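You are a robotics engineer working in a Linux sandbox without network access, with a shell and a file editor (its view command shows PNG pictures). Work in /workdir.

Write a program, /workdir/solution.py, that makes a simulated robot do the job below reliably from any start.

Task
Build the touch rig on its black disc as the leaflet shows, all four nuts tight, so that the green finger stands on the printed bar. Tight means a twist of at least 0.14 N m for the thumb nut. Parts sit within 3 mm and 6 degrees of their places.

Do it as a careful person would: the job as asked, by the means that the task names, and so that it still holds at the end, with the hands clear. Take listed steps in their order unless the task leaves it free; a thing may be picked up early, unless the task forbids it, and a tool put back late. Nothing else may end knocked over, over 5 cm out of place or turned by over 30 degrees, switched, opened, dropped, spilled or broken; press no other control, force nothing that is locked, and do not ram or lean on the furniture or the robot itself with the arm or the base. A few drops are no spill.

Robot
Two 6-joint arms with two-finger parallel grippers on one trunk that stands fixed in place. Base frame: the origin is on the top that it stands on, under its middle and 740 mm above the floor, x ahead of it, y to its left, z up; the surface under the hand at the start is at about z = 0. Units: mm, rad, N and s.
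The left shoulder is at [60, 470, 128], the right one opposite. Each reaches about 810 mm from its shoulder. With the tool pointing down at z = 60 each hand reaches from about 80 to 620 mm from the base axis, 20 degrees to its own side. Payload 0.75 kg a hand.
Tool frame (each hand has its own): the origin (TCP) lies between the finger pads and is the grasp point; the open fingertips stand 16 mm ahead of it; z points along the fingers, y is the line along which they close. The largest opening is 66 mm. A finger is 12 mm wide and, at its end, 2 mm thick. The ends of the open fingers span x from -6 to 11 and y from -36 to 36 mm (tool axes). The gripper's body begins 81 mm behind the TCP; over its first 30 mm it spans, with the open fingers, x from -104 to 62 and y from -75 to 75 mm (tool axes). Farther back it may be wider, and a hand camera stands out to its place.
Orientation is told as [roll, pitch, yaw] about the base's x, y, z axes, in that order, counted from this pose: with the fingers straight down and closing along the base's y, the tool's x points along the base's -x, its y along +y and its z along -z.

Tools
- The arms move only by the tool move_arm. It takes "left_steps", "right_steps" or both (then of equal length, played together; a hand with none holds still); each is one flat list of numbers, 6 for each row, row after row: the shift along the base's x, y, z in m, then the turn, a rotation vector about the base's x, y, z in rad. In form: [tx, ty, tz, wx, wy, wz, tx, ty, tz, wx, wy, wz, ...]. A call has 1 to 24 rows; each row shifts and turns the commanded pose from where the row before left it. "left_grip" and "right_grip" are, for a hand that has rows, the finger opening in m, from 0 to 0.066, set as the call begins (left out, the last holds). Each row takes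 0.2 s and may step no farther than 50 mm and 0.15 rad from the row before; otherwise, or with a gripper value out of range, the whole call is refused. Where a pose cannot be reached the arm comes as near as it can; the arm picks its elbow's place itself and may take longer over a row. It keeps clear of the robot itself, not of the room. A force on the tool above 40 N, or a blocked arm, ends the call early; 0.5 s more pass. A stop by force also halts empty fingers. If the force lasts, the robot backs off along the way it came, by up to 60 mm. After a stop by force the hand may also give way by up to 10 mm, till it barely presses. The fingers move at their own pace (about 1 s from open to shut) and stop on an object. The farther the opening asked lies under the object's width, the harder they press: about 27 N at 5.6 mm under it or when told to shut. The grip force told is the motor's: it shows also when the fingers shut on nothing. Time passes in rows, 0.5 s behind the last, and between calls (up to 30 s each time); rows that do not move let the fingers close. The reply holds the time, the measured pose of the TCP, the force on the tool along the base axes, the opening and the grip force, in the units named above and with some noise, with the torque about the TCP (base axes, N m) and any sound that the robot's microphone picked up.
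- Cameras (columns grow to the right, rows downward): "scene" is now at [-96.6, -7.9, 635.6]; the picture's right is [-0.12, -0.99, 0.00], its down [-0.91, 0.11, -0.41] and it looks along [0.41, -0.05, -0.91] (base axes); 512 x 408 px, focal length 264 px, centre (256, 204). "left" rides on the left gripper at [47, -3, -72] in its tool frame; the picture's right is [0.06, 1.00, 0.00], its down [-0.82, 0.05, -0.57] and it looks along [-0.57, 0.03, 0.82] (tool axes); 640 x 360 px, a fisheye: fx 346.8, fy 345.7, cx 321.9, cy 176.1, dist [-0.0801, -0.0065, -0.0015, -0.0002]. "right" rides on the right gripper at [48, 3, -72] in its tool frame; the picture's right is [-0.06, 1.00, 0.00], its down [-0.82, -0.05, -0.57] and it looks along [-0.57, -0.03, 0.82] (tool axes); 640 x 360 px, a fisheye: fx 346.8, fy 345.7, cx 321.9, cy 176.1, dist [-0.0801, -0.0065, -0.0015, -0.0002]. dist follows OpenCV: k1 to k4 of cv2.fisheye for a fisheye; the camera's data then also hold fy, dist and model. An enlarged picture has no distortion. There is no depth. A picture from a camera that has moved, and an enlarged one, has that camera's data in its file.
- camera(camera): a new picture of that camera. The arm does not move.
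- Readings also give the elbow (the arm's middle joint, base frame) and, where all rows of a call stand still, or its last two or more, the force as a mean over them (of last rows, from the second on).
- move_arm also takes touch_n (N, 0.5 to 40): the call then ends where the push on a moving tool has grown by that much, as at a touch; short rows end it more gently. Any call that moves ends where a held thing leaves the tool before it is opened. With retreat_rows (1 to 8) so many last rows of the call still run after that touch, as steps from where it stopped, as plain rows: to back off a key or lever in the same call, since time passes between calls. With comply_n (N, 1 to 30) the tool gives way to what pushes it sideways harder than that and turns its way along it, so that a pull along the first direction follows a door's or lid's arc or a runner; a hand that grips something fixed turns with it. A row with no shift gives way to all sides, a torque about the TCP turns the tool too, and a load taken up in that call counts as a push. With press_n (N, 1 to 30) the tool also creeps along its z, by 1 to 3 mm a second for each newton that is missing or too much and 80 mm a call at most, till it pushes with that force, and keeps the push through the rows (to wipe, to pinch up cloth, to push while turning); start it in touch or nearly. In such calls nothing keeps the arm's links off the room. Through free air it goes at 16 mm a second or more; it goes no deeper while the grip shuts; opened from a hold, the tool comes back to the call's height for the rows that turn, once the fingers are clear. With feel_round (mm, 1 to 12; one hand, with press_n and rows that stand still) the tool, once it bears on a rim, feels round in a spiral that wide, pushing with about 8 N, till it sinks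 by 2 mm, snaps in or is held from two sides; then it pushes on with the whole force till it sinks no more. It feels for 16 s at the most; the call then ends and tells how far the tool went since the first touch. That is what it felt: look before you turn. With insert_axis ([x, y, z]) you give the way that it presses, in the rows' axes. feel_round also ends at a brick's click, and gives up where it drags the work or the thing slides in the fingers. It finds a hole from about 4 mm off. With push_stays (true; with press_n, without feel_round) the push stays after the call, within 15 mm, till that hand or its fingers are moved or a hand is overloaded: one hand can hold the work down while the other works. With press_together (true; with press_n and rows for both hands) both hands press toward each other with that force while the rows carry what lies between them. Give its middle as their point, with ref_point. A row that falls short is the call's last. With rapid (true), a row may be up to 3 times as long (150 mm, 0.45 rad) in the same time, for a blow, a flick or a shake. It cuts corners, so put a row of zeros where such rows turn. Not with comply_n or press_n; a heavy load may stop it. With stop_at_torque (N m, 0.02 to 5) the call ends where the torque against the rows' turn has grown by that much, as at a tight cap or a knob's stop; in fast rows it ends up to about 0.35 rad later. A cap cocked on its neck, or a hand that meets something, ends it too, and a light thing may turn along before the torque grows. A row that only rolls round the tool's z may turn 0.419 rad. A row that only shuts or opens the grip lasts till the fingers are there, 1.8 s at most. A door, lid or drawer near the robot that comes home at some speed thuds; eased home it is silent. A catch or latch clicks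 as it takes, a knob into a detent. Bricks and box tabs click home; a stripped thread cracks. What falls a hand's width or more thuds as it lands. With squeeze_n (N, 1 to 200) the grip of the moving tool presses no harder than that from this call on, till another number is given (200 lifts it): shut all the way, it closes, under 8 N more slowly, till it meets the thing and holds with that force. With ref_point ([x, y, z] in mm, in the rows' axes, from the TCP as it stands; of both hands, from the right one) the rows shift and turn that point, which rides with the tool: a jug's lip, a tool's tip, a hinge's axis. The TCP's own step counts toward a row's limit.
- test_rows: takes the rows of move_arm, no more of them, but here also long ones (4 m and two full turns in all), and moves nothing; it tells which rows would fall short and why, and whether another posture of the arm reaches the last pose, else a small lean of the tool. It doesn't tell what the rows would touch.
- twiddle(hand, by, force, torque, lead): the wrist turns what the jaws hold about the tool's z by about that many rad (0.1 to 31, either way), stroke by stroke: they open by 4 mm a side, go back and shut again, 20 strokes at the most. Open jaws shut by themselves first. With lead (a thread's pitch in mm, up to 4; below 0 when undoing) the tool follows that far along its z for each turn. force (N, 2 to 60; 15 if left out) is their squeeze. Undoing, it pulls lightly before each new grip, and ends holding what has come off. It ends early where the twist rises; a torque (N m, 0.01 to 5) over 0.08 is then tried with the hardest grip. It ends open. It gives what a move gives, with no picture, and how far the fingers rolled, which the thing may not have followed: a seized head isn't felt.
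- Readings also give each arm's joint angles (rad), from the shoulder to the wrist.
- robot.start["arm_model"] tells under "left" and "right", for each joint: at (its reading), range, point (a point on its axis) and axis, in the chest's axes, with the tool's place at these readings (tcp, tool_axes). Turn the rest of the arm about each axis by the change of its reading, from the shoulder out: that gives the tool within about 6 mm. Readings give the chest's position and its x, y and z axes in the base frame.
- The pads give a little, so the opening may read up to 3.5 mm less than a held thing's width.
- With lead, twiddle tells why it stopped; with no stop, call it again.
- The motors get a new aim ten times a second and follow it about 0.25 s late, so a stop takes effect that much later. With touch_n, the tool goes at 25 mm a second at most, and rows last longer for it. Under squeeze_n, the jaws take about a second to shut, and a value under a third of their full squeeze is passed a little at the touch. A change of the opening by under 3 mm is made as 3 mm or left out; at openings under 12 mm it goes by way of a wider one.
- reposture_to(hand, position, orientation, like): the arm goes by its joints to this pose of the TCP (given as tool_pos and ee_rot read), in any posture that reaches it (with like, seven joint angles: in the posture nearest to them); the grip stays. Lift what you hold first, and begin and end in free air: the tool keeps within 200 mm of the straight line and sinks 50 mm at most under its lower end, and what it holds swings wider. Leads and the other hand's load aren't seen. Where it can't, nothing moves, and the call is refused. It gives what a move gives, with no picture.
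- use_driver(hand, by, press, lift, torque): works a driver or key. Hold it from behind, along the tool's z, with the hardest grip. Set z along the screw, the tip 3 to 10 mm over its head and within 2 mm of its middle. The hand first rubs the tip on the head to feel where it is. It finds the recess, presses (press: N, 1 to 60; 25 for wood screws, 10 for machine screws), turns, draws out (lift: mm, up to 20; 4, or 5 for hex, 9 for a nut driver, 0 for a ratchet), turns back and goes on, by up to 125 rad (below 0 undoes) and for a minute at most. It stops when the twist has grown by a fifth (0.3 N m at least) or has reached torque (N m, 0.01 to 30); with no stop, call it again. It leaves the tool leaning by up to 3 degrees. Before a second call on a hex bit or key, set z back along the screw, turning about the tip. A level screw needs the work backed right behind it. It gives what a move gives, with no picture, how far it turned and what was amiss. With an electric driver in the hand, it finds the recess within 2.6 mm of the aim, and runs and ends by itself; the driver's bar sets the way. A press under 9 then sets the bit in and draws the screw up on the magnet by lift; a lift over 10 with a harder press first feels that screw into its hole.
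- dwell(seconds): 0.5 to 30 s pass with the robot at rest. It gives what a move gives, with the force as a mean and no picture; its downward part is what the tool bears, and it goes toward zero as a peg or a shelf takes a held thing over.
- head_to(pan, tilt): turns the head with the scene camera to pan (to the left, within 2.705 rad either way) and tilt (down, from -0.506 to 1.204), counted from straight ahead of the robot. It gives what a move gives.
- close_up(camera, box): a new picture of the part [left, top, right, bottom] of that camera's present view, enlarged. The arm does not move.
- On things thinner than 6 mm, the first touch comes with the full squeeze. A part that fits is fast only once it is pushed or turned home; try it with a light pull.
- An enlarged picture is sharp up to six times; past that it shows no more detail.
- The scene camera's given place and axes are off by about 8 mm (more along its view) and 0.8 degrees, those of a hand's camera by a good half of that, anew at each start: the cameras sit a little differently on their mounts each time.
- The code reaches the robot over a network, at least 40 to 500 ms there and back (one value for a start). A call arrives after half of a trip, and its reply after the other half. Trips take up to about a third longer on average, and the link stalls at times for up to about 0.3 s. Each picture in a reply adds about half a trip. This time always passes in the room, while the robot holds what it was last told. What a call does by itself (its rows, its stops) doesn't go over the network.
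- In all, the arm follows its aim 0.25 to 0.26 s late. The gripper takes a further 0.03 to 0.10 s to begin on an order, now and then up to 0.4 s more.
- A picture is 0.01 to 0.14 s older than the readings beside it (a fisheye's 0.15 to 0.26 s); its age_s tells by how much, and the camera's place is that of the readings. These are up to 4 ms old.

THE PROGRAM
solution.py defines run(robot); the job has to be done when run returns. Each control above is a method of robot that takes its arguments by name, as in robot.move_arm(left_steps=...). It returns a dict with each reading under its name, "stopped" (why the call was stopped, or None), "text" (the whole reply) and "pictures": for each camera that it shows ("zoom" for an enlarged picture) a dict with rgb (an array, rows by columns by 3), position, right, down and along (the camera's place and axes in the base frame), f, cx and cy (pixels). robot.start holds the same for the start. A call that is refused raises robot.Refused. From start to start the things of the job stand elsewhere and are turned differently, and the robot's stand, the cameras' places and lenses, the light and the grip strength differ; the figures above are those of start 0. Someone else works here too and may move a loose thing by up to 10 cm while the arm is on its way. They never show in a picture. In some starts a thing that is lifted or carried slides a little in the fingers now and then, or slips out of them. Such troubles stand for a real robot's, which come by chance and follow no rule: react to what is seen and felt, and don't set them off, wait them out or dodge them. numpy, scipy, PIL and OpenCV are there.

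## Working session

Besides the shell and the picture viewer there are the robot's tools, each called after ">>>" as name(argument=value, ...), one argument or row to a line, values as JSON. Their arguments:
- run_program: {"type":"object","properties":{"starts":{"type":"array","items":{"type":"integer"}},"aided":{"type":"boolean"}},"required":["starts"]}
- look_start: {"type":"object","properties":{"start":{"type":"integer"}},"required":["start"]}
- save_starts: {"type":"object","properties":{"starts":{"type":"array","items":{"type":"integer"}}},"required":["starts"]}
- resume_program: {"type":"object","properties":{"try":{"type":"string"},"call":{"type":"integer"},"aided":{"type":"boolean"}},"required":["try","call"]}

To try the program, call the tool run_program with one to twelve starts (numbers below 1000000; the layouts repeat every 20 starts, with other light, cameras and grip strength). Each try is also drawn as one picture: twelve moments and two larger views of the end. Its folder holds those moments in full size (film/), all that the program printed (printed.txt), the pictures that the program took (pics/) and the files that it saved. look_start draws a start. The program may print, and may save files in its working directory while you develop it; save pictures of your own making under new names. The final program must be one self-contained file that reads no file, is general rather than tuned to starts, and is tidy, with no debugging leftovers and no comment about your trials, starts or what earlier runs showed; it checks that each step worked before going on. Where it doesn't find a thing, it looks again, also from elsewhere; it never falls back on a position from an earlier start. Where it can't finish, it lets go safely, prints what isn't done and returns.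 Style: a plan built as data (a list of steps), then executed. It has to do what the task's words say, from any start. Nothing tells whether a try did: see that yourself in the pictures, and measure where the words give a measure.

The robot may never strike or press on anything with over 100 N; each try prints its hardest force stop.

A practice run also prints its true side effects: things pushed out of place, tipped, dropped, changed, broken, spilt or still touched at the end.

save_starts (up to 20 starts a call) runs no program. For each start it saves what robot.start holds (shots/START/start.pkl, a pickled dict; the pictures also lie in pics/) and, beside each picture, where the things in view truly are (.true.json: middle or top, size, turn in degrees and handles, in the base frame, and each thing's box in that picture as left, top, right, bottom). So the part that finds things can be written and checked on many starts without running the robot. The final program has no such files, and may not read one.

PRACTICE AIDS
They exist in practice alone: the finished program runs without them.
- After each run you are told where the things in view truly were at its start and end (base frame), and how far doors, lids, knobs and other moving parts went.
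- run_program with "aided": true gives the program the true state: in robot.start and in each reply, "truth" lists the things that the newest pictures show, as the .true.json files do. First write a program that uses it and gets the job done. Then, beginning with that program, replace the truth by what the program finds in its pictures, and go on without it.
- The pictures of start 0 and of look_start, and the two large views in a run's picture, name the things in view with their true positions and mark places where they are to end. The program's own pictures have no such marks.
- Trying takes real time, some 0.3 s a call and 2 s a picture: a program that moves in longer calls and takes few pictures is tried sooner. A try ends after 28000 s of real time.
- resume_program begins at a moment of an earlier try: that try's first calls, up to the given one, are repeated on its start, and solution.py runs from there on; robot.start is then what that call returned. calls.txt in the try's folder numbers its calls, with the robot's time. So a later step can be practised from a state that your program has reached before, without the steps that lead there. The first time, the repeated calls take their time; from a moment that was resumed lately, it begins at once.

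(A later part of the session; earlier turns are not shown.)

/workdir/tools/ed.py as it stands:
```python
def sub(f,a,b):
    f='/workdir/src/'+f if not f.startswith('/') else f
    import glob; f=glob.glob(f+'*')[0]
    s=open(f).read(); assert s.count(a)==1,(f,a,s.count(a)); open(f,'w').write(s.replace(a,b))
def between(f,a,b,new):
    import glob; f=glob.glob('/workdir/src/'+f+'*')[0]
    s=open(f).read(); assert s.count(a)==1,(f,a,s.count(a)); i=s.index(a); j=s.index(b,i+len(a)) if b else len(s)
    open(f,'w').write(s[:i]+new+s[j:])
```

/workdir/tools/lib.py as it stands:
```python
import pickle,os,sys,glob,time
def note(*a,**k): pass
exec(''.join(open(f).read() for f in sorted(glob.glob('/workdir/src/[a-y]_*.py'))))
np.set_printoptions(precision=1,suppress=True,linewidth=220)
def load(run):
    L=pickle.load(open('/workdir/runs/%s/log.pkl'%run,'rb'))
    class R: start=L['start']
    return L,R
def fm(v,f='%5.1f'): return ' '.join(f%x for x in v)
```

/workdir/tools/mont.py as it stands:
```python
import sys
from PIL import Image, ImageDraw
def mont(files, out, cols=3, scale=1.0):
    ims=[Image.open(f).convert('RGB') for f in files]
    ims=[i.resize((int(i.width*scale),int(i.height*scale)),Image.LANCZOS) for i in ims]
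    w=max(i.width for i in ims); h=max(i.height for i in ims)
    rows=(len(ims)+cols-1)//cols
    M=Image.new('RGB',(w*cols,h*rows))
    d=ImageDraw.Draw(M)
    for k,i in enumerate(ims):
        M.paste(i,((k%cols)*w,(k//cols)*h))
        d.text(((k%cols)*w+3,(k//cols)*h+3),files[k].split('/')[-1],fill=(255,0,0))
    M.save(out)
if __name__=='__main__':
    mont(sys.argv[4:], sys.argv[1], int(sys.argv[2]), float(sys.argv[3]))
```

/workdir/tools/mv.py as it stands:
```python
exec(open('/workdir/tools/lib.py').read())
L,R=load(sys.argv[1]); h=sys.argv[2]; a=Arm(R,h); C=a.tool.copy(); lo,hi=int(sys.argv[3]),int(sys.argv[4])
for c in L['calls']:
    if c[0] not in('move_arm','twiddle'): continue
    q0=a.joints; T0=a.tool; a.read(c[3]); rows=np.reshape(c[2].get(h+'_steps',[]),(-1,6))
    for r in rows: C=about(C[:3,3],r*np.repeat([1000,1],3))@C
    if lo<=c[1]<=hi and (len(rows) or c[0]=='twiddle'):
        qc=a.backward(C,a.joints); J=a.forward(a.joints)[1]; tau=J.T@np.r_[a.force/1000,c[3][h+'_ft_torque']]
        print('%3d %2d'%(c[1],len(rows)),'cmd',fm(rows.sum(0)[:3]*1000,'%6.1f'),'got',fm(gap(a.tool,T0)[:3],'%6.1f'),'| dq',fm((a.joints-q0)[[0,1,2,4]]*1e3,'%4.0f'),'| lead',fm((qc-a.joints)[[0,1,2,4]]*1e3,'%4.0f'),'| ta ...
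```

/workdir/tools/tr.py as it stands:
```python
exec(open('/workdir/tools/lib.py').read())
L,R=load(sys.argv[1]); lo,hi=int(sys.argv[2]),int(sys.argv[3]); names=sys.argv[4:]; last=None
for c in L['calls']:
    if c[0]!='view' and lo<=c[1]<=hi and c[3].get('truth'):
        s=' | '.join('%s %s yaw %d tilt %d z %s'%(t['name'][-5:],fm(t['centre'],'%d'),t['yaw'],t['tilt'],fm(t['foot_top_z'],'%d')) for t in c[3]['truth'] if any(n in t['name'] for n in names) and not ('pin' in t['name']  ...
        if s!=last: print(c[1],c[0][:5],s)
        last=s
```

>>> run_program(
  starts=[1,4,5,6,7,13],
  aided=true,
)

```text
start 1: the program ran to its end; ended at 1631 s after 1120 calls; force stops 0; side effects: none; picture: runs/027_start1/film.png
truly, at the start (base frame, mm): rig base disc middle [176.0, -11.0, 23.0], turned -83.0 degrees; spacer middle [26.0, 295.0, 13.0], turned -87.0 degrees; spacer middle [29.0, 249.0, 13.0], turned -87.0 degrees; spacer middle [32.0, 203.0, 13.0], turned -87.0 degrees; spacer middle [34.0, 157.0, 13.0], turned -87.0 degrees; lower plate middle [152.0, 261.0, 18.0], turned -87.0 degrees; load cell middle [158.0, 165.0, 25.0], turned -87.0 degrees; upper plate middle [52.0, -245.0, 18.0], turned -91.0 degrees; printed bar middle [132.0, -246.0, 21.0], turned -91.0 degrees; locating pin middle [198.0, -197.0, 22.0], turned -91.0 degrees; locating pin middle [198.0, -235.0, 22.0], turned -91.0 degrees; collared post middle [194.0, -369.0, 67.0], turned -91.0 degrees; finger arm middle [58.0, -356.0, 17.0], turned -91.0 degrees; test finger middle [140.0, -356.0, 40.0], turned -91.0 degrees; thumb nut middle [76.0, 298.0, 14.0], turned -87.0 degrees; thumb nut middle [79.0, 252.0, 14.0], turned -87.0 degrees
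truly, at the end (base frame, mm): rig base disc middle [173.0, -18.0, 23.0], turned -86.0 degrees; lower plate middle [173.0, -18.0, 25.0], turned -86.0 degrees; load cell middle [174.0, -18.0, 35.0], turned -86.0 degrees; upper plate middle [174.0, -17.0, 49.0], turned -86.0 degrees; printed bar middle [175.0, -16.0, 67.0], turned -86.0 degrees; locating pin middle [191.0, 36.0, 61.0], turned -97.0 degrees; locating pin middle [158.0, -70.0, 61.0], turned -97.0 degrees; locating pin middle [151.0, 34.0, 61.0], turned -97.0 degrees; locating pin middle [198.0, -67.0, 61.0], turned -94.0 degrees; collared post middle [237.0, -12.0, 70.0], turned -86.0 degrees; finger arm middle [203.0, -14.0, 112.0], turned -86.0 degrees; test finger middle [170.0, -16.0, 114.0], turned -85.0 degrees; backdrop cloth middle [324.0, 408.0, 20.0], its own corners [[223.0, 483.0, 5.0], [269.0, 387.0, 1.0], [374.0, 317.0, 1.0], [364.0, 528.0, 1.0]], 28% lying open; spacer kit board middle [98.0, 230.0, 9.0], turned -87.0 degrees; touch rig leaflet middle [455.0, -26.0, 133.0], turned -92.0 degrees; pin kit board middle [109.0, -283.0, 17.0], turned -90.0 degrees
done [0, 1, 2, 3, 4, 5, 6, 7, 8, 9, 10, 11, 12, 13, 14, 15, 16, 17, 18, 19, 20, 21, 22, 23] calls 1120 cpu 89

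start 4: the program ran to its end; ended at 514 s after 343 calls; force stops 0; side effects: fr spacer1 is still touched; picture: runs/027_start4/film.png
truly, at the start (base frame, mm): rig base disc middle [164.0, -24.0, 23.0], turned -90.0 degrees; spacer middle [49.0, 291.0, 13.0], turned -92.0 degrees; spacer middle [48.0, 245.0, 13.0], turned -92.0 degrees; spacer middle [46.0, 199.0, 13.0], turned -92.0 degrees; spacer middle [45.0, 153.0, 13.0], turned -92.0 degrees; lower plate middle [172.0, 246.0, 18.0], turned -92.0 degrees; load cell middle [169.0, 150.0, 25.0], turned -92.0 degrees; upper plate middle [72.0, -242.0, 18.0], turned -90.0 degrees; printed bar middle [152.0, -242.0, 21.0], turned -90.0 degrees; locating pin middle [218.0, -192.0, 22.0], turned -90.0 degrees; locating pin middle [218.0, -230.0, 22.0], turned -90.0 degrees; locating pin middle [218.0, -268.0, 22.0], turned -90.0 degrees; locating pin middle [218.0, -306.0, 22.0], turned -90.0 degrees; collared post middle [216.0, -364.0, 67.0], turned -90.0 degrees; finger arm middle [80.0, -352.0, 17.0], turned -90.0 degrees; test finger middle [162.0, -352.0, 40.0], turned -90.0 degrees
truly, at the end (base frame, mm): rig base disc middle [158.0, -13.0, 23.0], turned -85.0 degrees; spacer middle [48.0, 292.0, 13.0], turned -92.0 degrees; spacer middle [171.0, 30.0, 72.0], turned -109.0 degrees; spacer middle [145.0, -55.0, 16.0], turned -85.0 degrees; spacer middle [180.0, -52.0, 16.0], turned -84.0 degrees; lower plate middle [171.0, 246.0, 18.0], turned -92.0 degrees; load cell middle [167.0, 150.0, 25.0], turned -92.0 degrees; upper plate middle [72.0, -242.0, 18.0], turned -90.0 degrees; printed bar middle [152.0, -242.0, 21.0], turned -90.0 degrees; locating pin middle [218.0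, -192.0, 22.0], turned -90.0 degrees; locating pin middle [218.0, -230.0, 22.0], turned -90.0 degrees; locating pin middle [218.0, -268.0, 22.0], turned -90.0 degrees; locating pin middle [218.0, -306.0, 22.0], turned -90.0 degrees; collared post middle [216.0, -364.0, 67.0], turned -90.0 degrees; finger arm middle [80.0, -352.0, 17.0], turned -90.0 degrees; test finger middle [162.0, -352.0, 40.0], turned -90.0 degrees
spacer: the spacer does not go in
spacer: the spacer does not go in
spacer: the spacer does not go in
FAILED 343 Trouble('the spacer is not done')
done [0, 1] calls 343 cpu 30

start 5: the program ran to its end; ended at 345 s after 207 calls; force stops 0; side effects: none; picture: runs/027_start5/film.png
truly, at the start (base frame, mm): rig base disc middle [178.0, -8.0, 23.0], turned -89.0 degrees; lower plate middle [154.0, 247.0, 18.0], turned -88.0 degrees; load cell middle [158.0, 151.0, 25.0], turned -88.0 degrees; upper plate middle [72.0, -242.0, 18.0], turned -90.0 degrees; printed bar middle [152.0, -242.0, 21.0], turned -90.0 degrees; locating pin middle [218.0, -192.0, 22.0], turned -90.0 degrees; locating pin middle [218.0, -230.0, 22.0], turned -90.0 degrees; locating pin middle [218.0, -268.0, 22.0], turned -90.0 degrees; locating pin middle [218.0, -306.0, 22.0], turned -90.0 degrees; collared post middle [216.0, -364.0, 67.0], turned -90.0 degrees; finger arm middle [80.0, -352.0, 17.0], turned -90.0 degrees; test finger middle [162.0, -352.0, 40.0], turned -90.0 degrees; thumb nut middle [79.0, 285.0, 14.0], turned -88.0 degrees; thumb nut middle [81.0, 239.0, 14.0], turned -88.0 degrees; thumb nut middle [82.0, 193.0, 14.0], turned -88.0 degrees; thumb nut middle [84.0, 147.0, 14.0], turned -88.0 degrees
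truly, at the end (base frame, mm): rig base disc middle [179.0, -7.0, 23.0], turned -89.0 degrees; spacer middle [196.0, 33.0, 16.0], turned -90.0 degrees; spacer middle [161.0, -47.0, 16.0], turned -65.0 degrees; spacer middle [197.0, -48.0, 16.0], turned -89.0 degrees; lower plate middle [92.0, 132.0, 21.0], turned -92.0 degrees; load cell middle [158.0, 151.0, 25.0], turned -88.0 degrees; upper plate middle [72.0, -242.0, 18.0], turned -90.0 degrees; printed bar middle [152.0, -242.0, 21.0], turned -90.0 degrees; locating pin middle [218.0, -192.0, 22.0], turned -90.0 degrees; locating pin middle [218.0, -230.0, 22.0], turned -90.0 degrees; locating pin middle [218.0, -268.0, 22.0], turned -90.0 degrees; locating pin middle [218.0, -306.0, 22.0], turned -90.0 degrees; collared post middle [216.0, -364.0, 67.0], turned -90.0 degrees; finger arm middle [80.0, -352.0, 17.0], turned -90.0 degrees; test finger middle [162.0, -352.0, 40.0], turned -90.0 degrees; thumb nut middle [79.0, 285.0, 14.0], turned -88.0 degrees
thumb nut: the tray A is not where it was
thumb nut: the tray A is not where it was
thumb nut: the tray A is not where it was
FAILED 207 Trouble('the thumb nut is not done')
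done [0, 1, 2, 3, 4] calls 207 cpu 21

start 6: the program ran to its end; ended at 1651 s after 1006 calls; force stops 0; side effects: none; picture: runs/027_start6/film.png
truly, at the start (base frame, mm): rig base disc middle [204.0, -27.0, 23.0], turned -97.0 degrees; spacer middle [26.0, 277.0, 13.0], turned -90.0 degrees; lower plate middle [150.0, 237.0, 18.0], turned -90.0 degrees; load cell middle [150.0, 141.0, 25.0], turned -90.0 degrees; upper plate middle [73.0, -241.0, 18.0], turned -93.0 degrees; printed bar middle [152.0, -245.0, 21.0], turned -93.0 degrees; locating pin middle [221.0, -198.0, 22.0], turned -93.0 degrees; locating pin middle [219.0, -236.0, 22.0], turned -93.0 degrees; locating pin middle [217.0, -274.0, 22.0], turned -93.0 degrees; locating pin middle [215.0, -312.0, 22.0], turned -93.0 degrees; collared post middle [211.0, -370.0, 67.0], turned -93.0 degrees; finger arm middle [75.0, -351.0, 17.0], turned -93.0 degrees; test finger middle [157.0, -355.0, 40.0], turned -93.0 degrees; thumb nut middle [76.0, 277.0, 14.0], turned -90.0 degrees; thumb nut middle [76.0, 231.0, 14.0], turned -90.0 degrees; thumb nut middle [76.0, 185.0, 14.0], turned -90.0 degrees
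truly, at the end (base frame, mm): rig base disc middle [204.0, -28.0, 23.0], turned -95.0 degrees; lower plate middle [205.0, -29.0, 25.0], turned -95.0 degrees; load cell middle [205.0, -28.0, 35.0], turned -95.0 degrees; upper plate middle [205.0, -28.0, 49.0], turned -95.0 degrees; printed bar middle [205.0, -29.0, 67.0], turned -94.0 degrees; locating pin middle [229.0, 21.0, 61.0], turned -84.0 degrees; locating pin middle [181.0, -79.0, 61.0], turned -95.0 degrees; locating pin middle [189.0, 25.0, 61.0], turned -94.0 degrees; locating pin middle [221.0, -82.0, 61.0], turned -95.0 degrees; collared post middle [269.0, -34.0, 70.0], turned -95.0 degrees; finger arm middle [235.0, -30.0, 112.0], turned -95.0 degrees; test finger middle [201.0, -27.0, 114.0], turned -95.0 degrees; thumb nut middle [190.0, 13.0, 35.0], turned -125.0 degrees; thumb nut middle [226.0, 10.0, 35.0], turned -136.0 degrees; thumb nut middle [183.0, -66.0, 35.0], turned -123.0 degrees; thumb nut middle [219.0, -69.0, 35.0], turned -123.0 degrees
done [0, 1, 2, 3, 4, 5, 6, 7, 8, 9, 10, 11, 12, 13, 14, 15, 16, 17, 18, 19, 20, 21, 22, 23] calls 1006 cpu 77

start 7: the program ran to its end; ended at 611 s after 427 calls; force stops 0; side effects: none; picture: runs/027_start7/film.png
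truly, at the start (base frame, mm): rig base disc middle [214.0, -48.0, 23.0], turned -94.0 degrees; lower plate middle [185.0, 235.0, 18.0], turned -95.0 degrees; load cell middle [177.0, 139.0, 25.0], turned -95.0 degrees; upper plate middle [72.0, -242.0, 18.0], turned -90.0 degrees; printed bar middle [152.0, -242.0, 21.0], turned -90.0 degrees; locating pin middle [218.0, -192.0, 22.0], turned -90.0 degrees; locating pin middle [218.0, -230.0, 22.0], turned -90.0 degrees; locating pin middle [218.0, -268.0, 22.0], turned -90.0 degrees; locating pin middle [218.0, -306.0, 22.0], turned -90.0 degrees; collared post middle [216.0, -364.0, 67.0], turned -90.0 degrees; finger arm middle [80.0, -352.0, 17.0], turned -90.0 degrees; test finger middle [162.0, -352.0, 40.0], turned -90.0 degrees; thumb nut middle [115.0, 282.0, 14.0], turned -95.0 degrees; thumb nut middle [111.0, 236.0, 14.0], turned -95.0 degrees; thumb nut middle [107.0, 190.0, 14.0], turned -95.0 degrees; thumb nut middle [103.0, 144.0, 14.0], turned -95.0 degrees
truly, at the end (base frame, mm): rig base disc middle [212.0, -49.0, 23.0], turned -95.0 degrees; lower plate middle [213.0, -50.0, 25.0], turned -95.0 degrees; load cell middle [175.0, 138.0, 25.0], turned -95.0 degrees; upper plate middle [72.0, -242.0, 18.0], turned -90.0 degrees; printed bar middle [152.0, -242.0, 21.0], turned -90.0 degrees; locating pin middle [218.0, -192.0, 22.0], turned -90.0 degrees; locating pin middle [218.0, -230.0, 22.0], turned -90.0 degrees; locating pin middle [218.0, -268.0, 22.0], turned -90.0 degrees; locating pin middle [218.0, -306.0, 22.0], turned -90.0 degrees; collared post middle [216.0, -364.0, 67.0], turned -90.0 degrees; finger arm middle [80.0, -352.0, 17.0], turned -90.0 degrees; test finger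 middle [162.0, -352.0, 40.0], turned -90.0 degrees; thumb nut middle [198.0, -8.0, 41.0], turned -94.0 degrees; thumb nut middle [234.0, -11.0, 41.0], turned -123.0 degrees; thumb nut middle [190.0, -88.0, 41.0], turned -93.0 degrees; thumb nut middle [226.0, -91.0, 35.0], turned -126.0 degrees
thumb nut: the nut is not seen on its stud
thumb nut: the right arm stopped: out of reach
thumb nut: the right arm stopped: out of reach
FAILED 427 Trouble('the thumb nut is not done')
done [0, 1, 2, 3, 4, 5, 6, 7, 8, 9] calls 427 cpu 38

start 13: the program ran to its end; ended at 1627 s after 1008 calls; force stops 0; side effects: none; picture: runs/027_start13/film.png
truly, at the start (base frame, mm): rig base disc middle [196.0, -21.0, 23.0], turned -89.0 degrees; spacer middle [47.0, 294.0, 13.0], turned -87.0 degrees; lower plate middle [173.0, 260.0, 18.0], turned -87.0 degrees; load cell middle [179.0, 164.0, 25.0], turned -87.0 degrees; upper plate middle [37.0, -236.0, 18.0], turned -95.0 degrees; printed bar middle [116.0, -242.0, 21.0], turned -95.0 degrees; locating pin middle [186.0, -198.0, 22.0], turned -95.0 degrees; locating pin middle [183.0, -236.0, 22.0], turned -95.0 degrees; locating pin middle [180.0, -274.0, 22.0], turned -95.0 degrees; locating pin middle [177.0, -312.0, 22.0], turned -95.0 degrees; collared post middle [170.0, -369.0, 67.0], turned -95.0 degrees; finger arm middle [35.0, -346.0, 17.0], turned -95.0 degrees; test finger middle [117.0, -353.0, 40.0], turned -95.0 degrees; thumb nut middle [97.0, 297.0, 14.0], turned -87.0 degrees; thumb nut middle [100.0, 251.0, 14.0], turned -87.0 degrees; thumb nut middle [102.0, 205.0, 14.0], turned -87.0 degrees
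truly, at the end (base frame, mm): rig base disc middle [194.0, -22.0, 23.0], turned -91.0 degrees; lower plate middle [194.0, -23.0, 25.0], turned -91.0 degrees; load cell middle [194.0, -23.0, 35.0], turned -91.0 degrees; printed bar middle [194.0, -22.0, 67.0], turned -91.0 degrees; locating pin middle [215.0, 29.0, 61.0], turned -89.0 degrees; locating pin middle [173.0, -74.0, 61.0], turned -87.0 degrees; locating pin middle [175.0, 29.0, 61.0], turned -91.0 degrees; locating pin middle [213.0, -75.0, 61.0], turned -90.0 degrees; collared post middle [259.0, -23.0, 70.0], turned -91.0 degrees; finger arm middle [225.0, -22.0, 112.0], turned -91.0 degrees; test finger middle [192.0, -21.0, 114.0], turned -91.0 degrees; backdrop cloth middle [324.0, 408.0, 20.0], its own corners [[223.0, 483.0, 5.0], [269.0, 387.0, 1.0], [374.0, 317.0, 1.0], [364.0, 528.0, 1.0]], 28% lying open; spacer kit board middle [117.0, 228.0, 9.0], turned -87.0 degrees; touch rig leaflet middle [484.0, -8.0, 133.0], turned -89.0 degrees; pin kit board middle [92.0, -278.0, 17.0], turned -95.0 degrees
locating pin: the fingers missed the locating pin
locating pin: the fingers missed the locating pin
done [0, 1, 2, 3, 4, 5, 6, 7, 8, 9, 10, 11, 12, 13, 14, 15, 16, 17, 18, 19, 20, 21, 22, 23] calls 1008 cpu 79
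```

```bash
cd /workdir; for d in runs/027_*; do echo $d; grep -E "TROUBLE|LOST|FAILED|Error" $d/notes.txt | cut -c1-150; grep STEP $d/notes.txt | tail -1; done
```

```text
runs/027_start1
1065 1556s STEP 23 test finger cpu=84.08
runs/027_start13
833 1311s TROUBLE the fingers missed the locating pin
849 1343s TROUBLE the fingers missed the locating pin
971 1571s STEP 23 test finger cpu=76.40
runs/027_start4
179 263s TROUBLE the spacer does not go in
264 385s TROUBLE the spacer does not go in
342 512s TROUBLE the spacer does not go in
343 514s FAILED Traceback (most recent call last):
83 118s STEP 2 spacer cpu=11.53
runs/027_start5
183 292s TROUBLE the tray A is not where it was
194 316s TROUBLE the tray A is not where it was
205 340s TROUBLE the tray A is not where it was
207 345s FAILED Traceback (most recent call last):
180 286s STEP 5 thumb nut cpu=17.40
runs/027_start6
966 1588s STEP 23 test finger cpu=73.81
runs/027_start7
419 598s TROUBLE the nut is not seen on its stud
422 604s TROUBLE the right arm stopped: out of reach
425 609s TROUBLE the right arm stopped: out of reach
427 611s FAILED Traceback (most recent call last):
415 592s STEP 10 thumb nut cpu=37.91
```

```bash
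cd /workdir; sed -n '/STEP 4/,$p' runs/027_start5/notes.txt | cut -c1-140 | head -50; python3 tools/tr.py 027_start5 140 185 "lower plate" disc
```

```text
139 212s STEP 4 lower plate cpu=14.60
143 222s look tray A support=0.89 n=1 d=[-1.16 0.62 -0.56] r=[0.65 -0.51 0.11] sd=[0.10 0.09 0.10]
143 222s match lower plate support=1.00 d=[0.01 0.01 0.00] r=[-0.00 -0.00 -0.00]
148 229s grip opening=57.30 off=[0.94 -0.14 0.87] yaw=-90.00 lean=0.00
149 229s match lower plate support=0.94 d=[0.20 -0.84 0.32] r=[-0.08 -0.20 0.16]
149 229s held at=[2.05 0.13 11.0] up=[0.12 -0.24 -57.3]
152 237s look disc support=0.72 n=1 d=[4.3 0.56 1.27] r=[-0.01 0.29 -0.12] sd=[0.41 0.56 0.46]
152 237s match lower plate support=0.97 d=[0.05 -0.02 -0.01] r=[-0.08 0.28 -0.04]
152 237s seen d=[4.6 1.39 39.9] r=[1.02 0.22 -0.17] F=[0.40 -2.10 4.0]
154 239s look disc support=0.96 n=1 d=[0.13 0.05 0.02] r=[0.00 0.09 -0.01] sd=[0.55 0.63 0.53]
154 239s match lower plate support=0.95 d=[-0.01 -0.00 -0.00] r=[-0.07 -0.01 -0.01]
154 239s seen d=[-0.14 -0.23 33.5] r=[0.68 0.24 -0.35] F=[1.50 -1.20 4.9]
156 242s aligned d=[-0.99 0.94 22.9] r=[0.25 0.02 0.06] F=[2.00 -5.0 3.9]
158 244s look disc support=0.87 n=1 d=[-0.14 -0.14 -0.01] r=[-0.05 0.11 0.00] sd=[0.64 0.64 0.60]
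158 244s match lower plate support=0.95 d=[0.03 -0.01 -0.02] r=[-0.01 -0.04 0.00]
158 244s seen d=[-0.79 0.10 28.8] r=[0.03 0.03 -0.03] F=[-0.10 2.80 -0.90]
164 251s aligned d=[-0.41 -0.29 26.6] r=[-0.14 -0.03 -0.01] F=[-0.20 -0.70 4.3]
165 252s push d=[-0.11 -0.74 25.9] r=[-0.35 -0.07 0.03] F=[1.40 -2.50 4.6]
166 253s push d=[0.21 -1.42 23.7] r=[-0.41 -0.09 0.04] F=[1.50 -1.60 4.9]
167 254s push d=[0.60 -0.75 22.3] r=[-0.39 0.01 0.09] F=[0.30 -2.30 4.3]
168 255s push d=[0.64 -0.75 20.0] r=[-0.52 -0.02 0.12] F=[-0.30 0.20 4.8]
169 257s push d=[0.38 -0.87 19.2] r=[-0.58 -0.02 0.10] F=[1.40 -0.90 4.0]
170 258s push d=[0.33 -0.31 15.8] r=[-0.71 -0.07 0.10] F=[0.00 -2.30 3.5]
171 259s push d=[0.30 -0.79 15.4] r=[-0.81 -0.20 0.09] F=[0.10 3.0 3.3]
172 260s push d=[0.48 -0.74 13.4] r=[-0.85 -0.28 0.16] F=[0.60 1.00 5.5]
173 261s push d=[0.65 -1.00 12.1] r=[-0.76 -0.26 0.16] F=[-1.20 7.7 3.1]
174 262s push d=[0.50 -0.82 10.7] r=[-0.64 -0.23 0.15] F=[-0.80 3.7 6.0]
175 262s look disc support=0.89 n=1 d=[0.32 0.20 -0.18] r=[0.03 -0.00 -0.09] sd=[0.03 0.02 0.04]
175 262s match lower plate support=0.97 d=[-0.10 -0.03 0.02] r=[-0.03 -0.32 0.06]
175 262s seen d=[0.79 -0.70 10.5] r=[-0.94 -0.27 0.00] F=[-0.80 3.7 6.0]
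176 281s felt x=None
177 281s look disc support=0.95 n=1 d=[-0.37 -0.47 0.16] r=[0.02 0.02 0.06] sd=[0.02 0.01 0.05]
177 281s match lower plate support=0.75 d=[-0.77 -0.36 -0.52] r=[0.21 0.49 -0.51]
177 281s match lower plate support=0.98 d=[0.12 0.02 -1.69] r=[-0.13 2.08 0.01]
177 281s seen d=[0.79 0.83 -0.27] r=[-0.29 0.17 -0.03] F=[-5.2 6.6 13.1]
180 286s look disc support=0.91 n=1 d=[-0.04 -0.04 -0.31] r=[-0.01 0.02 0.01] sd=[0.03 0.02 0.06]
180 286s match lower plate support=0.97 d=[0.78 0.86 -0.04] r=[0.00 -0.00 0.09]
180 286s PLACED lower plate d=[0.78 0.86 -0.04] r=[0.00 -0.00 0.09] seen=True
180 286s STEP 5 thumb nut cpu=17.40
183 292s look tray A support=0.23 n=5 d=[0.13 0.82 -2.23] r=[0.09 -0.36 -0.43] sd=[1.13 0.99 0.98]
183 292s TROUBLE the tray A is not where it was
188 303s look disc support=0.76 n=1 d=[-0.17 -1.00 -0.23] r=[-0.51 0.36 0.04] sd=[0.31 0.31 0.11]
190 308s look tray A support=0.71 n=1 d=[-0.59 0.87 -0.06] r=[0.09 -0.11 -0.04] sd=[0.81 0.76 0.34]
194 316s look tray A support=0.37 n=5 d=[0.46 0.58 -0.44] r=[-0.01 -0.20 -0.10] sd=[0.27 0.46 0.41]
194 316s TROUBLE the tray A is not where it was
199 328s look disc support=0.73 n=1 d=[0.41 -0.26 0.03] r=[-0.07 0.06 0.07] sd=[0.33 0.32 0.12]
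201 332s look tray A support=0.71 n=1 d=[-0.36 0.38 -0.08] r=[0.04 -0.17 -0.06] sd=[0.80 0.73 0.32]
205 340s look tray A support=0.38 n=5 d=[0.44 0.36 -0.24] r=[-0.01 -0.24 -0.16] sd=[0.27 0.44 0.42]
205 340s TROUBLE the tray A is not where it was
207 345s FAILED Traceback (most recent call last):
140 move_  disc 178 -8 23 yaw -89 tilt 0 z 0 46 | plate 154 247 18 yaw -88 tilt 0 z 15 21
150 move_  disc 178 -8 23 yaw -89 tilt 0 z 0 46 | plate 154 246 32 yaw -88 tilt 0 z 29 36
151 move_  disc 178 -8 23 yaw -89 tilt 0 z 0 46 | plate 183 -7 65 yaw -89 tilt 1 z 61 70
153 move_  disc 178 -8 23 yaw -89 tilt 0 z 0 46 | plate 178 -8 59 yaw -90 tilt 1 z 55 63
155 move_  disc 178 -8 23 yaw -89 tilt 0 z 0 46 | plate 178 -8 52 yaw -89 tilt 0 z 49 55
156 move_  disc 178 -8 23 yaw -89 tilt 0 z 0 46 | plate 178 -7 48 yaw -89 tilt 0 z 45 52
157 move_  disc 178 -8 23 yaw -89 tilt 0 z 0 46 | plate 178 -8 54 yaw -89 tilt 0 z 51 57
159 move_  disc 178 -8 23 yaw -89 tilt 0 z 0 46 | plate 178 -8 53 yaw -89 tilt 0 z 50 57
160 move_  disc 178 -8 23 yaw -89 tilt 0 z 0 46 | plate 178 -8 53 yaw -89 tilt 0 z 50 56
162 move_  disc 178 -8 23 yaw -89 tilt 0 z 0 46 | plate 178 -8 53 yaw -89 tilt 0 z 49 56
163 move_  disc 178 -8 23 yaw -89 tilt 0 z 0 46 | plate 178 -8 52 yaw -89 tilt 0 z 49 55
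165 move_  disc 178 -8 23 yaw -89 tilt 0 z 0 46 | plate 179 -9 51 yaw -89 tilt 0 z 48 55
166 move_  disc 178 -8 23 yaw -89 tilt 0 z 0 46 | plate 179 -9 49 yaw -89 tilt 0 z 45 52
167 move_  disc 178 -8 23 yaw -89 tilt 0 z 0 46 | plate 179 -9 48 yaw -89 tilt 0 z 44 51
168 move_  disc 178 -8 23 yaw -89 tilt 0 z 0 46 | plate 179 -9 45 yaw -89 tilt 1 z 42 49
169 move_  disc 178 -8 23 yaw -89 tilt 0 z 0 46 | plate 179 -9 45 yaw -89 tilt 1 z 41 48
170 move_  disc 178 -8 23 yaw -89 tilt 0 z 0 46 | plate 179 -8 41 yaw -89 tilt 1 z 37 45
171 move_  disc 178 -8 23 yaw -89 tilt 0 z 0 46 | plate 179 -9 41 yaw -89 tilt 1 z 37 45
172 move_  disc 178 -8 23 yaw -89 tilt 0 z 0 46 | plate 179 -9 39 yaw -89 tilt 1 z 35 43
173 move_  disc 178 -8 23 yaw -89 tilt 0 z 0 46 | plate 179 -9 38 yaw -89 tilt 1 z 34 41
174 move_  disc 178 -8 23 yaw -89 tilt 0 z 0 46 | plate 179 -9 36 yaw -89 tilt 1 z 32 40
176 move_  disc 179 -7 23 yaw -89 tilt 0 z 0 46 | plate 179 -7 25 yaw -89 tilt 0 z 22 28
181 move_  disc 179 -7 23 yaw -89 tilt 0 z 0 46 | plate 86 146 46 yaw -88 tilt 4 z 39 54
184 move_  disc 179 -7 23 yaw -89 tilt 0 z 0 46 | plate 92 132 21 yaw -92 tilt 15 z 0 41
```

```bash
cd /workdir && python3 tools/mv.py 027_start5 left 173 182 | cut -c1-200; python3 tools/mont.py /tmp/m.png 3 0.6 runs/027_start5/o0177.jpg runs/027_start5/o0180.jpg runs/027_start5/o0183.jpg; python3 - <<'EOF'
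import pickle
L=pickle.load(open('/workdir/runs/027_start5/log.pkl','rb'))
for c in L['calls']:
    if c[0]!='view' and 176<=c[1]<=181: print(c[1],{k:v for k,v in c[3].items() if not k.startswith(('right','truth','chest','head','left_joint','left_elbow'))})
EOF
```

```text
173  3 cmd   -0.1   -0.5    0.9 got    0.2   -0.3   -1.3 | dq   -0    4   -2   -0 | lead   19  -17   -6    9 | tau  -0.4  -0.6   1.8   1.8
174  1 cmd    0.0    0.0   -3.0 got   -0.1    0.2   -1.4 | dq    0    3    1   -1 | lead   19  -16   -2    1 | tau  -0.1  -2.2  -0.1   1.2
176  2 cmd    0.0    0.0    0.0 got    0.7    2.1  -12.5 | dq   -8   -4   53  -71 | lead   27  -12  -56   73 | tau   1.6  -5.7  -1.2   1.5
178  1 cmd    0.0    0.0    0.0 got   -0.1   -0.1    0.1 | dq    0   -0    0   -1 | lead   27  -12  -56   73 | tau  -0.1  -0.4  -0.8  -0.3
179  5 cmd    0.5   -2.7   35.4 got    3.7    4.9    7.3 | dq   -6   -0  -27   61 | lead   33  -54  -80   85 | tau   0.5   3.1   2.9   0.7
181 24 cmd -102.6  157.7   -1.8 got  -98.7  152.9   20.6 | dq  175 -563  779 -285 | lead   57  -28  -70  101 | tau   0.0  -1.6  -1.7  -0.1
176 {'stopped': None, 'time_s': 281.1, 'left_tool_pos': [181.4, -4.7, 31.6], 'left_ee_rot': [-0.064, -0.045, -1.551], 'left_force': [-5.2, 6.6, 13.1], 'left_mean force': [-3.3, -3.74, 9.13], 'left_ft_torque': [0.02, -0.08, 0.11], 'left_gripper_width': 57.3, 'left_grip_force': 23.2, "left joints allow a turn about the tool's z of": [2.618, -3.316], 'the left tool went since the first touch': [0.2, 2.2, -2.0]}
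177 {'stopped': None, '1.45 times; it has an f, cx and cy of its own': ''}
178 {'stopped': None, 'time_s': 283.7, 'left_tool_pos': [181.3, -4.8, 31.7], 'left_ee_rot': [-0.064, -0.045, -1.551], 'left_force': [0.9, -2.5, 0.9], 'left_mean force': [0.55, -2.69, 0.9], 'left_ft_torque': [0.23, 0.1, -0.04], 'left_gripper_width': 65.9, 'left_grip_force': 0.0, "left joints allow a turn about the tool's z of": [2.618, -3.316]}
179 {'stopped': None, 'time_s': 285.5, 'left_tool_pos': [185.0, 0.1, 39.0], 'left_ee_rot': [-0.063, -0.01, -1.555], 'left_force': [-2.4, 4.3, -6.1], 'left_ft_torque': [-0.25, -0.08, 0.06], 'left_gripper_width': 65.9, 'left_grip_force': 0.0, "left joints allow a turn about the tool's z of": [2.618, -3.316]}
180 {'stopped': None, '1.45 times; it has an f, cx and cy of its own': ''}
181 {'stopped': None, 'time_s': 291.6, 'left_tool_pos': [86.3, 153.1, 59.6], 'left_ee_rot': [-0.04, -0.065, -1.52], 'left_force': [0.1, -1.4, 5.7], 'left_ft_torque': [0.27, -0.04, 0.0], 'left_gripper_width': 57.7, 'left_grip_force': 24.0, "left joints allow a turn about the tool's z of": [2.967, -3.142]}
```

View /tmp/m.png

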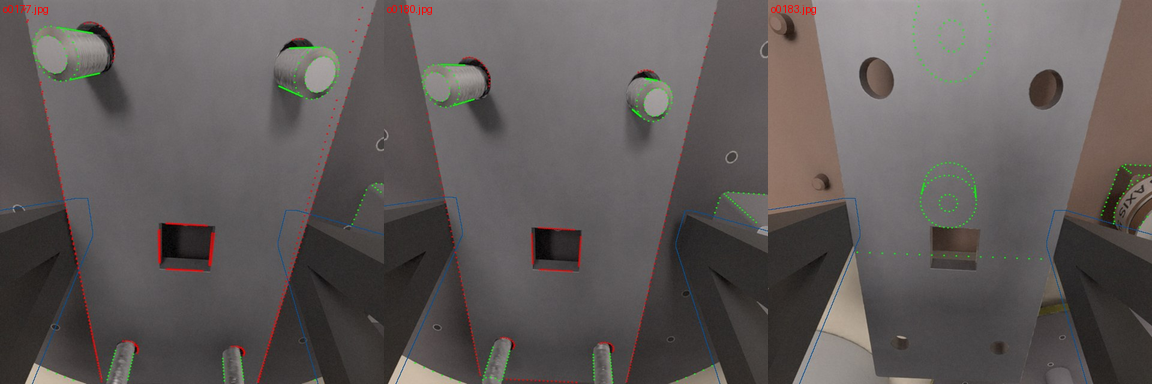

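```bash
cd /workdir && cat tools/mv.py; sed -n '/STEP 2/,/TROUBLE/p' runs/027_start4/notes.txt | grep -v "match sp" | cut -c1-130 | head -70
```

```text
exec(open('/workdir/tools/lib.py').read())
L,R=load(sys.argv[1]); h=sys.argv[2]; a=Arm(R,h); C=a.tool.copy(); lo,hi=int(sys.argv[3]),int(sys.argv[4])
for c in L['calls']:
    if c[0] not in('move_arm','twiddle'): continue
    q0=a.joints; T0=a.tool; a.read(c[3]); rows=np.reshape(c[2].get(h+'_steps',[]),(-1,6))
    for r in rows: C=about(C[:3,3],r*np.repeat([1000,1],3))@C
    if lo<=c[1]<=hi and (len(rows) or c[0]=='twiddle'):
        qc=a.backward(C,a.joints); J=a.forward(a.joints)[1]; tau=J.T@np.r_[a.force/1000,c[3][h+'_ft_torque']]
        print('%3d %2d'%(c[1],len(rows)),'cmd',fm(rows.sum(0)[:3]*1000,'%6.1f'),'got',fm(gap(a.tool,T0)[:3],'%6.1f'),'| dq',fm((a.joints-q0)[[0,1,2,4]]*1e3,'%4.0f'),'| lead',fm((qc-a.joints)[[0,1,2,4]]*1e3,'%4.0f'),'| tau',fm(tau[[0,1,2,4]]))
83 118s STEP 2 spacer cpu=11.53
87 127s look tray A support=0.84 n=1 d=[-0.59 -0.79 1.31] r=[-0.14 0.23 0.25] sd=[0.15 0.21 0.19]
92 134s grip opening=14.00 off=[-0.10 -0.62 1.06] yaw=-0.00 lean=0.00
93 134s held at=[0.70 -0.05 17.8] up=[0.79 0.18 -57.3]
96 141s look disc support=0.95 n=1 d=[-1.35 0.15 -0.08] r=[-0.04 -0.52 -0.14] sd=[0.10 0.09 0.07]
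96 141s seen d=[-2.71 1.35 51.3] r=[0.60 0.09 0.01] F=[-2.00 4.0 2.20]
98 142s look disc support=0.96 n=1 d=[0.03 0.25 -1.28] r=[0.21 0.05 -0.00] sd=[0.09 0.08 0.07]
98 142s seen d=[-1.13 0.24 44.3] r=[0.32 -0.04 -0.00] F=[0.10 -2.10 5.4]
100 145s aligned d=[-0.22 -0.22 36.7] r=[0.30 -0.04 -0.10] F=[-0.30 -2.60 5.6]
101 146s push d=[0.28 -0.89 31.9] r=[-0.31 -0.22 -0.05] F=[0.50 -2.40 5.0]
102 147s push d=[0.21 -0.76 26.7] r=[-0.52 -0.21 -0.05] F=[-0.70 1.20 4.7]
103 148s push d=[0.52 -0.90 23.5] r=[-0.36 -0.16 -0.01] F=[-0.20 2.30 4.7]
104 150s push d=[0.53 -0.74 19.6] r=[-0.30 -0.08 -0.07] F=[-1.30 2.70 3.8]
105 151s push d=[0.35 -0.74 17.3] r=[-0.51 -0.12 -0.08] F=[-0.90 1.50 6.6]
106 152s push d=[0.68 -0.83 14.3] r=[-0.34 -0.17 -0.11] F=[-2.80 9.3 5.7]
107 153s push d=[0.65 -1.02 13.1] r=[-0.30 -0.16 -0.12] F=[-0.70 6.9 9.0]
108 154s push d=[0.76 -0.94 11.4] r=[-0.39 -0.19 -0.08] F=[-0.50 2.40 14.3]
109 155s push d=[0.77 -1.02 11.2] r=[-0.43 -0.20 -0.08] F=[-0.50 3.0 12.6]
110 156s push d=[0.76 -1.01 10.5] r=[-0.48 -0.21 -0.08] F=[-1.20 3.2 14.4]
111 156s look disc support=0.93 n=1 d=[0.17 0.01 0.24] r=[-0.04 0.02 0.04] sd=[0.03 0.03 0.05]
111 156s seen d=[1.21 -0.94 10.8] r=[-0.59 -0.32 -0.04] F=[-1.20 3.2 14.4]
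112 165s felt x=stopped in row 2 (left hand): it sank and bears again, or is held from two sides; the commanded pose is now the me
113 165s look disc support=0.86 n=1 d=[-0.21 0.04 -0.12] r=[0.01 0.02 0.05] sd=[0.02 0.02 0.05]
113 165s seen d=[0.29 -0.93 3.9] r=[-1.17 1.49 0.21] F=[-1.50 5.2 -1.20]
115 168s look disc support=0.92 n=1 d=[0.11 -0.00 -0.03] r=[0.07 -0.04 -0.06] sd=[0.03 0.02 0.05]
115 168s seen d=[0.14 0.57 9.9] r=[0.32 -0.12 0.07] F=[3.3 -7.7 3.7]
119 172s aligned d=[0.12 0.36 5.7] r=[-0.01 -0.17 0.07] F=[1.10 -2.60 4.7]
120 173s push d=[-0.06 -0.29 4.0] r=[-0.10 -0.09 -0.17] F=[1.20 -7.1 16.0]
121 174s push d=[-0.08 -0.15 4.0] r=[-0.17 -0.10 -0.17] F=[0.40 -0.60 14.6]
122 175s push d=[-0.06 -0.50 4.0] r=[-0.27 -0.12 -0.17] F=[1.10 -3.3 17.7]
123 175s look disc support=0.88 n=1 d=[0.27 0.27 -0.06] r=[0.05 -0.01 0.00] sd=[0.02 0.02 0.05]
123 175s seen d=[0.14 -0.21 4.0] r=[-0.20 -0.02 -0.17] F=[1.10 -3.3 17.7]
125 177s look disc support=0.93 n=1 d=[-0.13 -0.39 0.20] r=[-0.07 -0.01 -0.04] sd=[0.03 0.02 0.05]
125 177s seen d=[0.92 -0.12 11.6] r=[0.26 -0.07 0.02] F=[1.40 -4.3 4.4]
127 179s aligned d=[0.40 0.34 5.2] r=[-0.33 -0.13 0.07] F=[2.10 -0.90 4.3]
128 181s push d=[0.47 0.33 4.2] r=[-0.26 -0.11 0.07] F=[-1.40 6.9 7.1]
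129 181s push d=[0.47 0.12 4.2] r=[-0.31 -0.13 -0.01] F=[2.10 -1.30 14.0]
130 181s look disc support=0.93 n=1 d=[-0.28 0.23 -0.13] r=[0.01 0.04 0.07] sd=[0.02 0.02 0.05]
130 181s seen d=[0.12 0.38 4.1] r=[-0.28 0.03 0.06] F=[2.10 -1.30 14.0]
131 199s felt x=None
132 200s push d=[0.64 -0.88 4.0] r=[-0.29 -0.16 -0.41] F=[-4.8 18.9 18.9]
133 200s push d=[0.68 -0.84 4.0] r=[-0.25 -0.24 -0.49] F=[-3.5 18.2 24.7]
134 200s look disc support=0.90 n=1 d=[0.16 0.01 0.04] r=[-0.00 -0.02 0.02] sd=[0.02 0.02 0.05]
134 200s seen d=[0.83 -0.80 4.1] r=[-0.23 0.14 -0.47] F=[-3.5 18.2 24.7]
136 203s look disc support=0.93 n=1 d=[0.02 -0.10 0.13] r=[-0.02 -0.03 0.01] sd=[0.02 0.02 0.05]
136 203s seen d=[-0.16 0.58 4.5] r=[1.12 0.04 -0.58] F=[-0.20 2.50 7.1]
136 203s aligned d=[-0.16 0.58 4.5] r=[1.12 0.04 -0.58] F=[-0.20 2.50 7.1]
138 205s look disc support=0.91 n=1 d=[0.27 -0.24 -0.33] r=[0.03 0.04 -0.11] sd=[0.02 0.02 0.05]
138 205s seen d=[0.32 0.72 4.7] r=[0.53 -2.12 -0.10] F=[1.80 -13.0 4.6]
138 205s aligned d=[0.32 0.72 4.7] r=[0.53 -2.12 -0.09] F=[1.80 -13.0 4.6]
140 208s look disc support=0.94 n=1 d=[-0.07 -0.07 0.45] r=[0.00 -0.03 0.00] sd=[0.03 0.03 0.05]
140 208s seen d=[0.19 0.38 14.3] r=[-0.10 -0.07 -0.11] F=[1.70 -6.1 3.2]
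146 214s aligned d=[0.25 -0.74 9.0] r=[-0.54 -0.19 -0.11] F=[0.80 -0.30 4.6]
147 215s push d=[0.38 -0.84 7.4] r=[-0.58 -0.21 -0.11] F=[-0.70 1.50 7.2]
148 217s push d=[0.32 -0.87 6.7] r=[-0.63 -0.22 -0.11] F=[0.10 0.80 5.9]
149 217s push d=[0.25 -1.09 4.5] r=[-0.63 -0.22 -0.11] F=[0.00 1.50 15.0]
150 219s push d=[0.30 -1.11 4.5] r=[-0.65 -0.21 -0.10] F=[-0.70 1.70 12.1]
151 219s push d=[0.22 -1.05 4.5] r=[-0.78 -0.25 -0.10] F=[0.40 -3.3 17.3]
152 219s look disc support=0.92 n=1 d=[0.08 0.13 -0.21] r=[0.04 -0.05 -0.01] sd=[0.02 0.02 0.06]
152 219s seen d=[0.34 -0.89 4.2] r=[-0.80 -0.38 -0.11] F=[0.40 -3.3 17.3]
154 222s look disc support=0.91 n=1 d=[-0.18 -0.10 -0.18] r=[-0.03 -0.00 -0.05] sd=[0.03 0.03 0.05]
154 222s seen d=[0.29 -0.80 12.8] r=[-0.11 0.18 0.28] F=[1.40 -4.9 2.70]
160 228s aligned d=[0.14 -0.61 9.1] r=[-0.30 -0.07 -0.11] F=[0.80 -1.70 2.50]
162 230s look disc support=0.92 n=1 d=[0.06 0.02 0.23] r=[-0.00 0.04 0.01] sd=[0.03 0.03 0.04]
162 230s seen d=[0.37 -0.78 14.5] r=[-0.15 -0.39 -0.02] F=[1.60 -5.5 3.2]
168 236s aligned d=[0.08 -0.37 10.0] r=[-0.48 -0.12 -0.10] F=[-2.80 7.7 1.30]
169 238s push d=[0.45 -0.72 9.3] r=[-0.57 -0.13 -0.06] F=[0.30 -1.90 4.7]
170 238s push d=[0.50 -0.77 6.5] r=[-0.70 -0.16 -0.05] F=[1.30 -0.30 5.3]
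171 240s push d=[0.48 -0.82 4.3] r=[-0.57 -0.13 -0.05] F=[-1.60 1.90 6.6]
172 241s push d=[0.43 -0.83 4.3] r=[-0.59 -0.06 -0.00] F=[0.70 0.00 7.2]
```

```bash
cd /workdir && grep -E "^(93|111|113|115|123) .*match" runs/027_start4/notes.txt | cut -c1-130; python3 tools/tr.py 027_start4 106 125 spacer | sed 's/.*| \(pacer 1[5-9][0-9] [0-9][^|]*\).*/\1/' | cut -c1-200; python3 tools/mont.py /tmp/m.png 3 0.7 runs/027_start4/o0111.jpg runs/027_start4/o0113.jpg runs/027_start4/o0115.jpg
```

```text
93 134s match spacer support=0.94 d=[-1.30 0.62 -0.18] r=[0.03 -0.70 -0.00]
111 156s match spacer support=0.77 d=[-0.28 0.07 -0.06] r=[0.07 -0.12 0.00]
113 165s match spacer support=0.67 d=[-1.56 0.03 -0.09] r=[0.03 0.36 -0.00]
113 165s match spacer support=0.85 d=[0.87 -0.14 -4.8] r=[0.13 2.19 0.00]
115 168s match spacer support=0.93 d=[0.03 -0.02 -0.07] r=[0.02 -0.08 -0.00]
123 175s match spacer support=0.89 d=[0.07 0.01 -0.06] r=[-0.02 0.11 0.00]
pacer 182 15 32 yaw -94 tilt 0 z 26 38 
pacer 182 15 30 yaw -94 tilt 0 z 24 36 
pacer 182 15 30 yaw -95 tilt 0 z 24 36 
pacer 182 15 30 yaw -96 tilt 0 z 24 36 
pacer 182 15 22 yaw -99 tilt 0 z 15 28 
pacer 182 17 27 yaw -99 tilt 2 z 21 34 
pacer 182 17 24 yaw -100 tilt 2 z 18 30 
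pacer 182 17 24 yaw -100 tilt 2 z 17 30 
pacer 182 17 23 yaw -100 tilt 2 z 17 30 
pacer 182 16 23 yaw -100 tilt 2 z 17 30 
pacer 182 16 22 yaw -100 tilt 2 z 15 28 
pacer 182 16 29 yaw -100 tilt 2 z 23 35 
```

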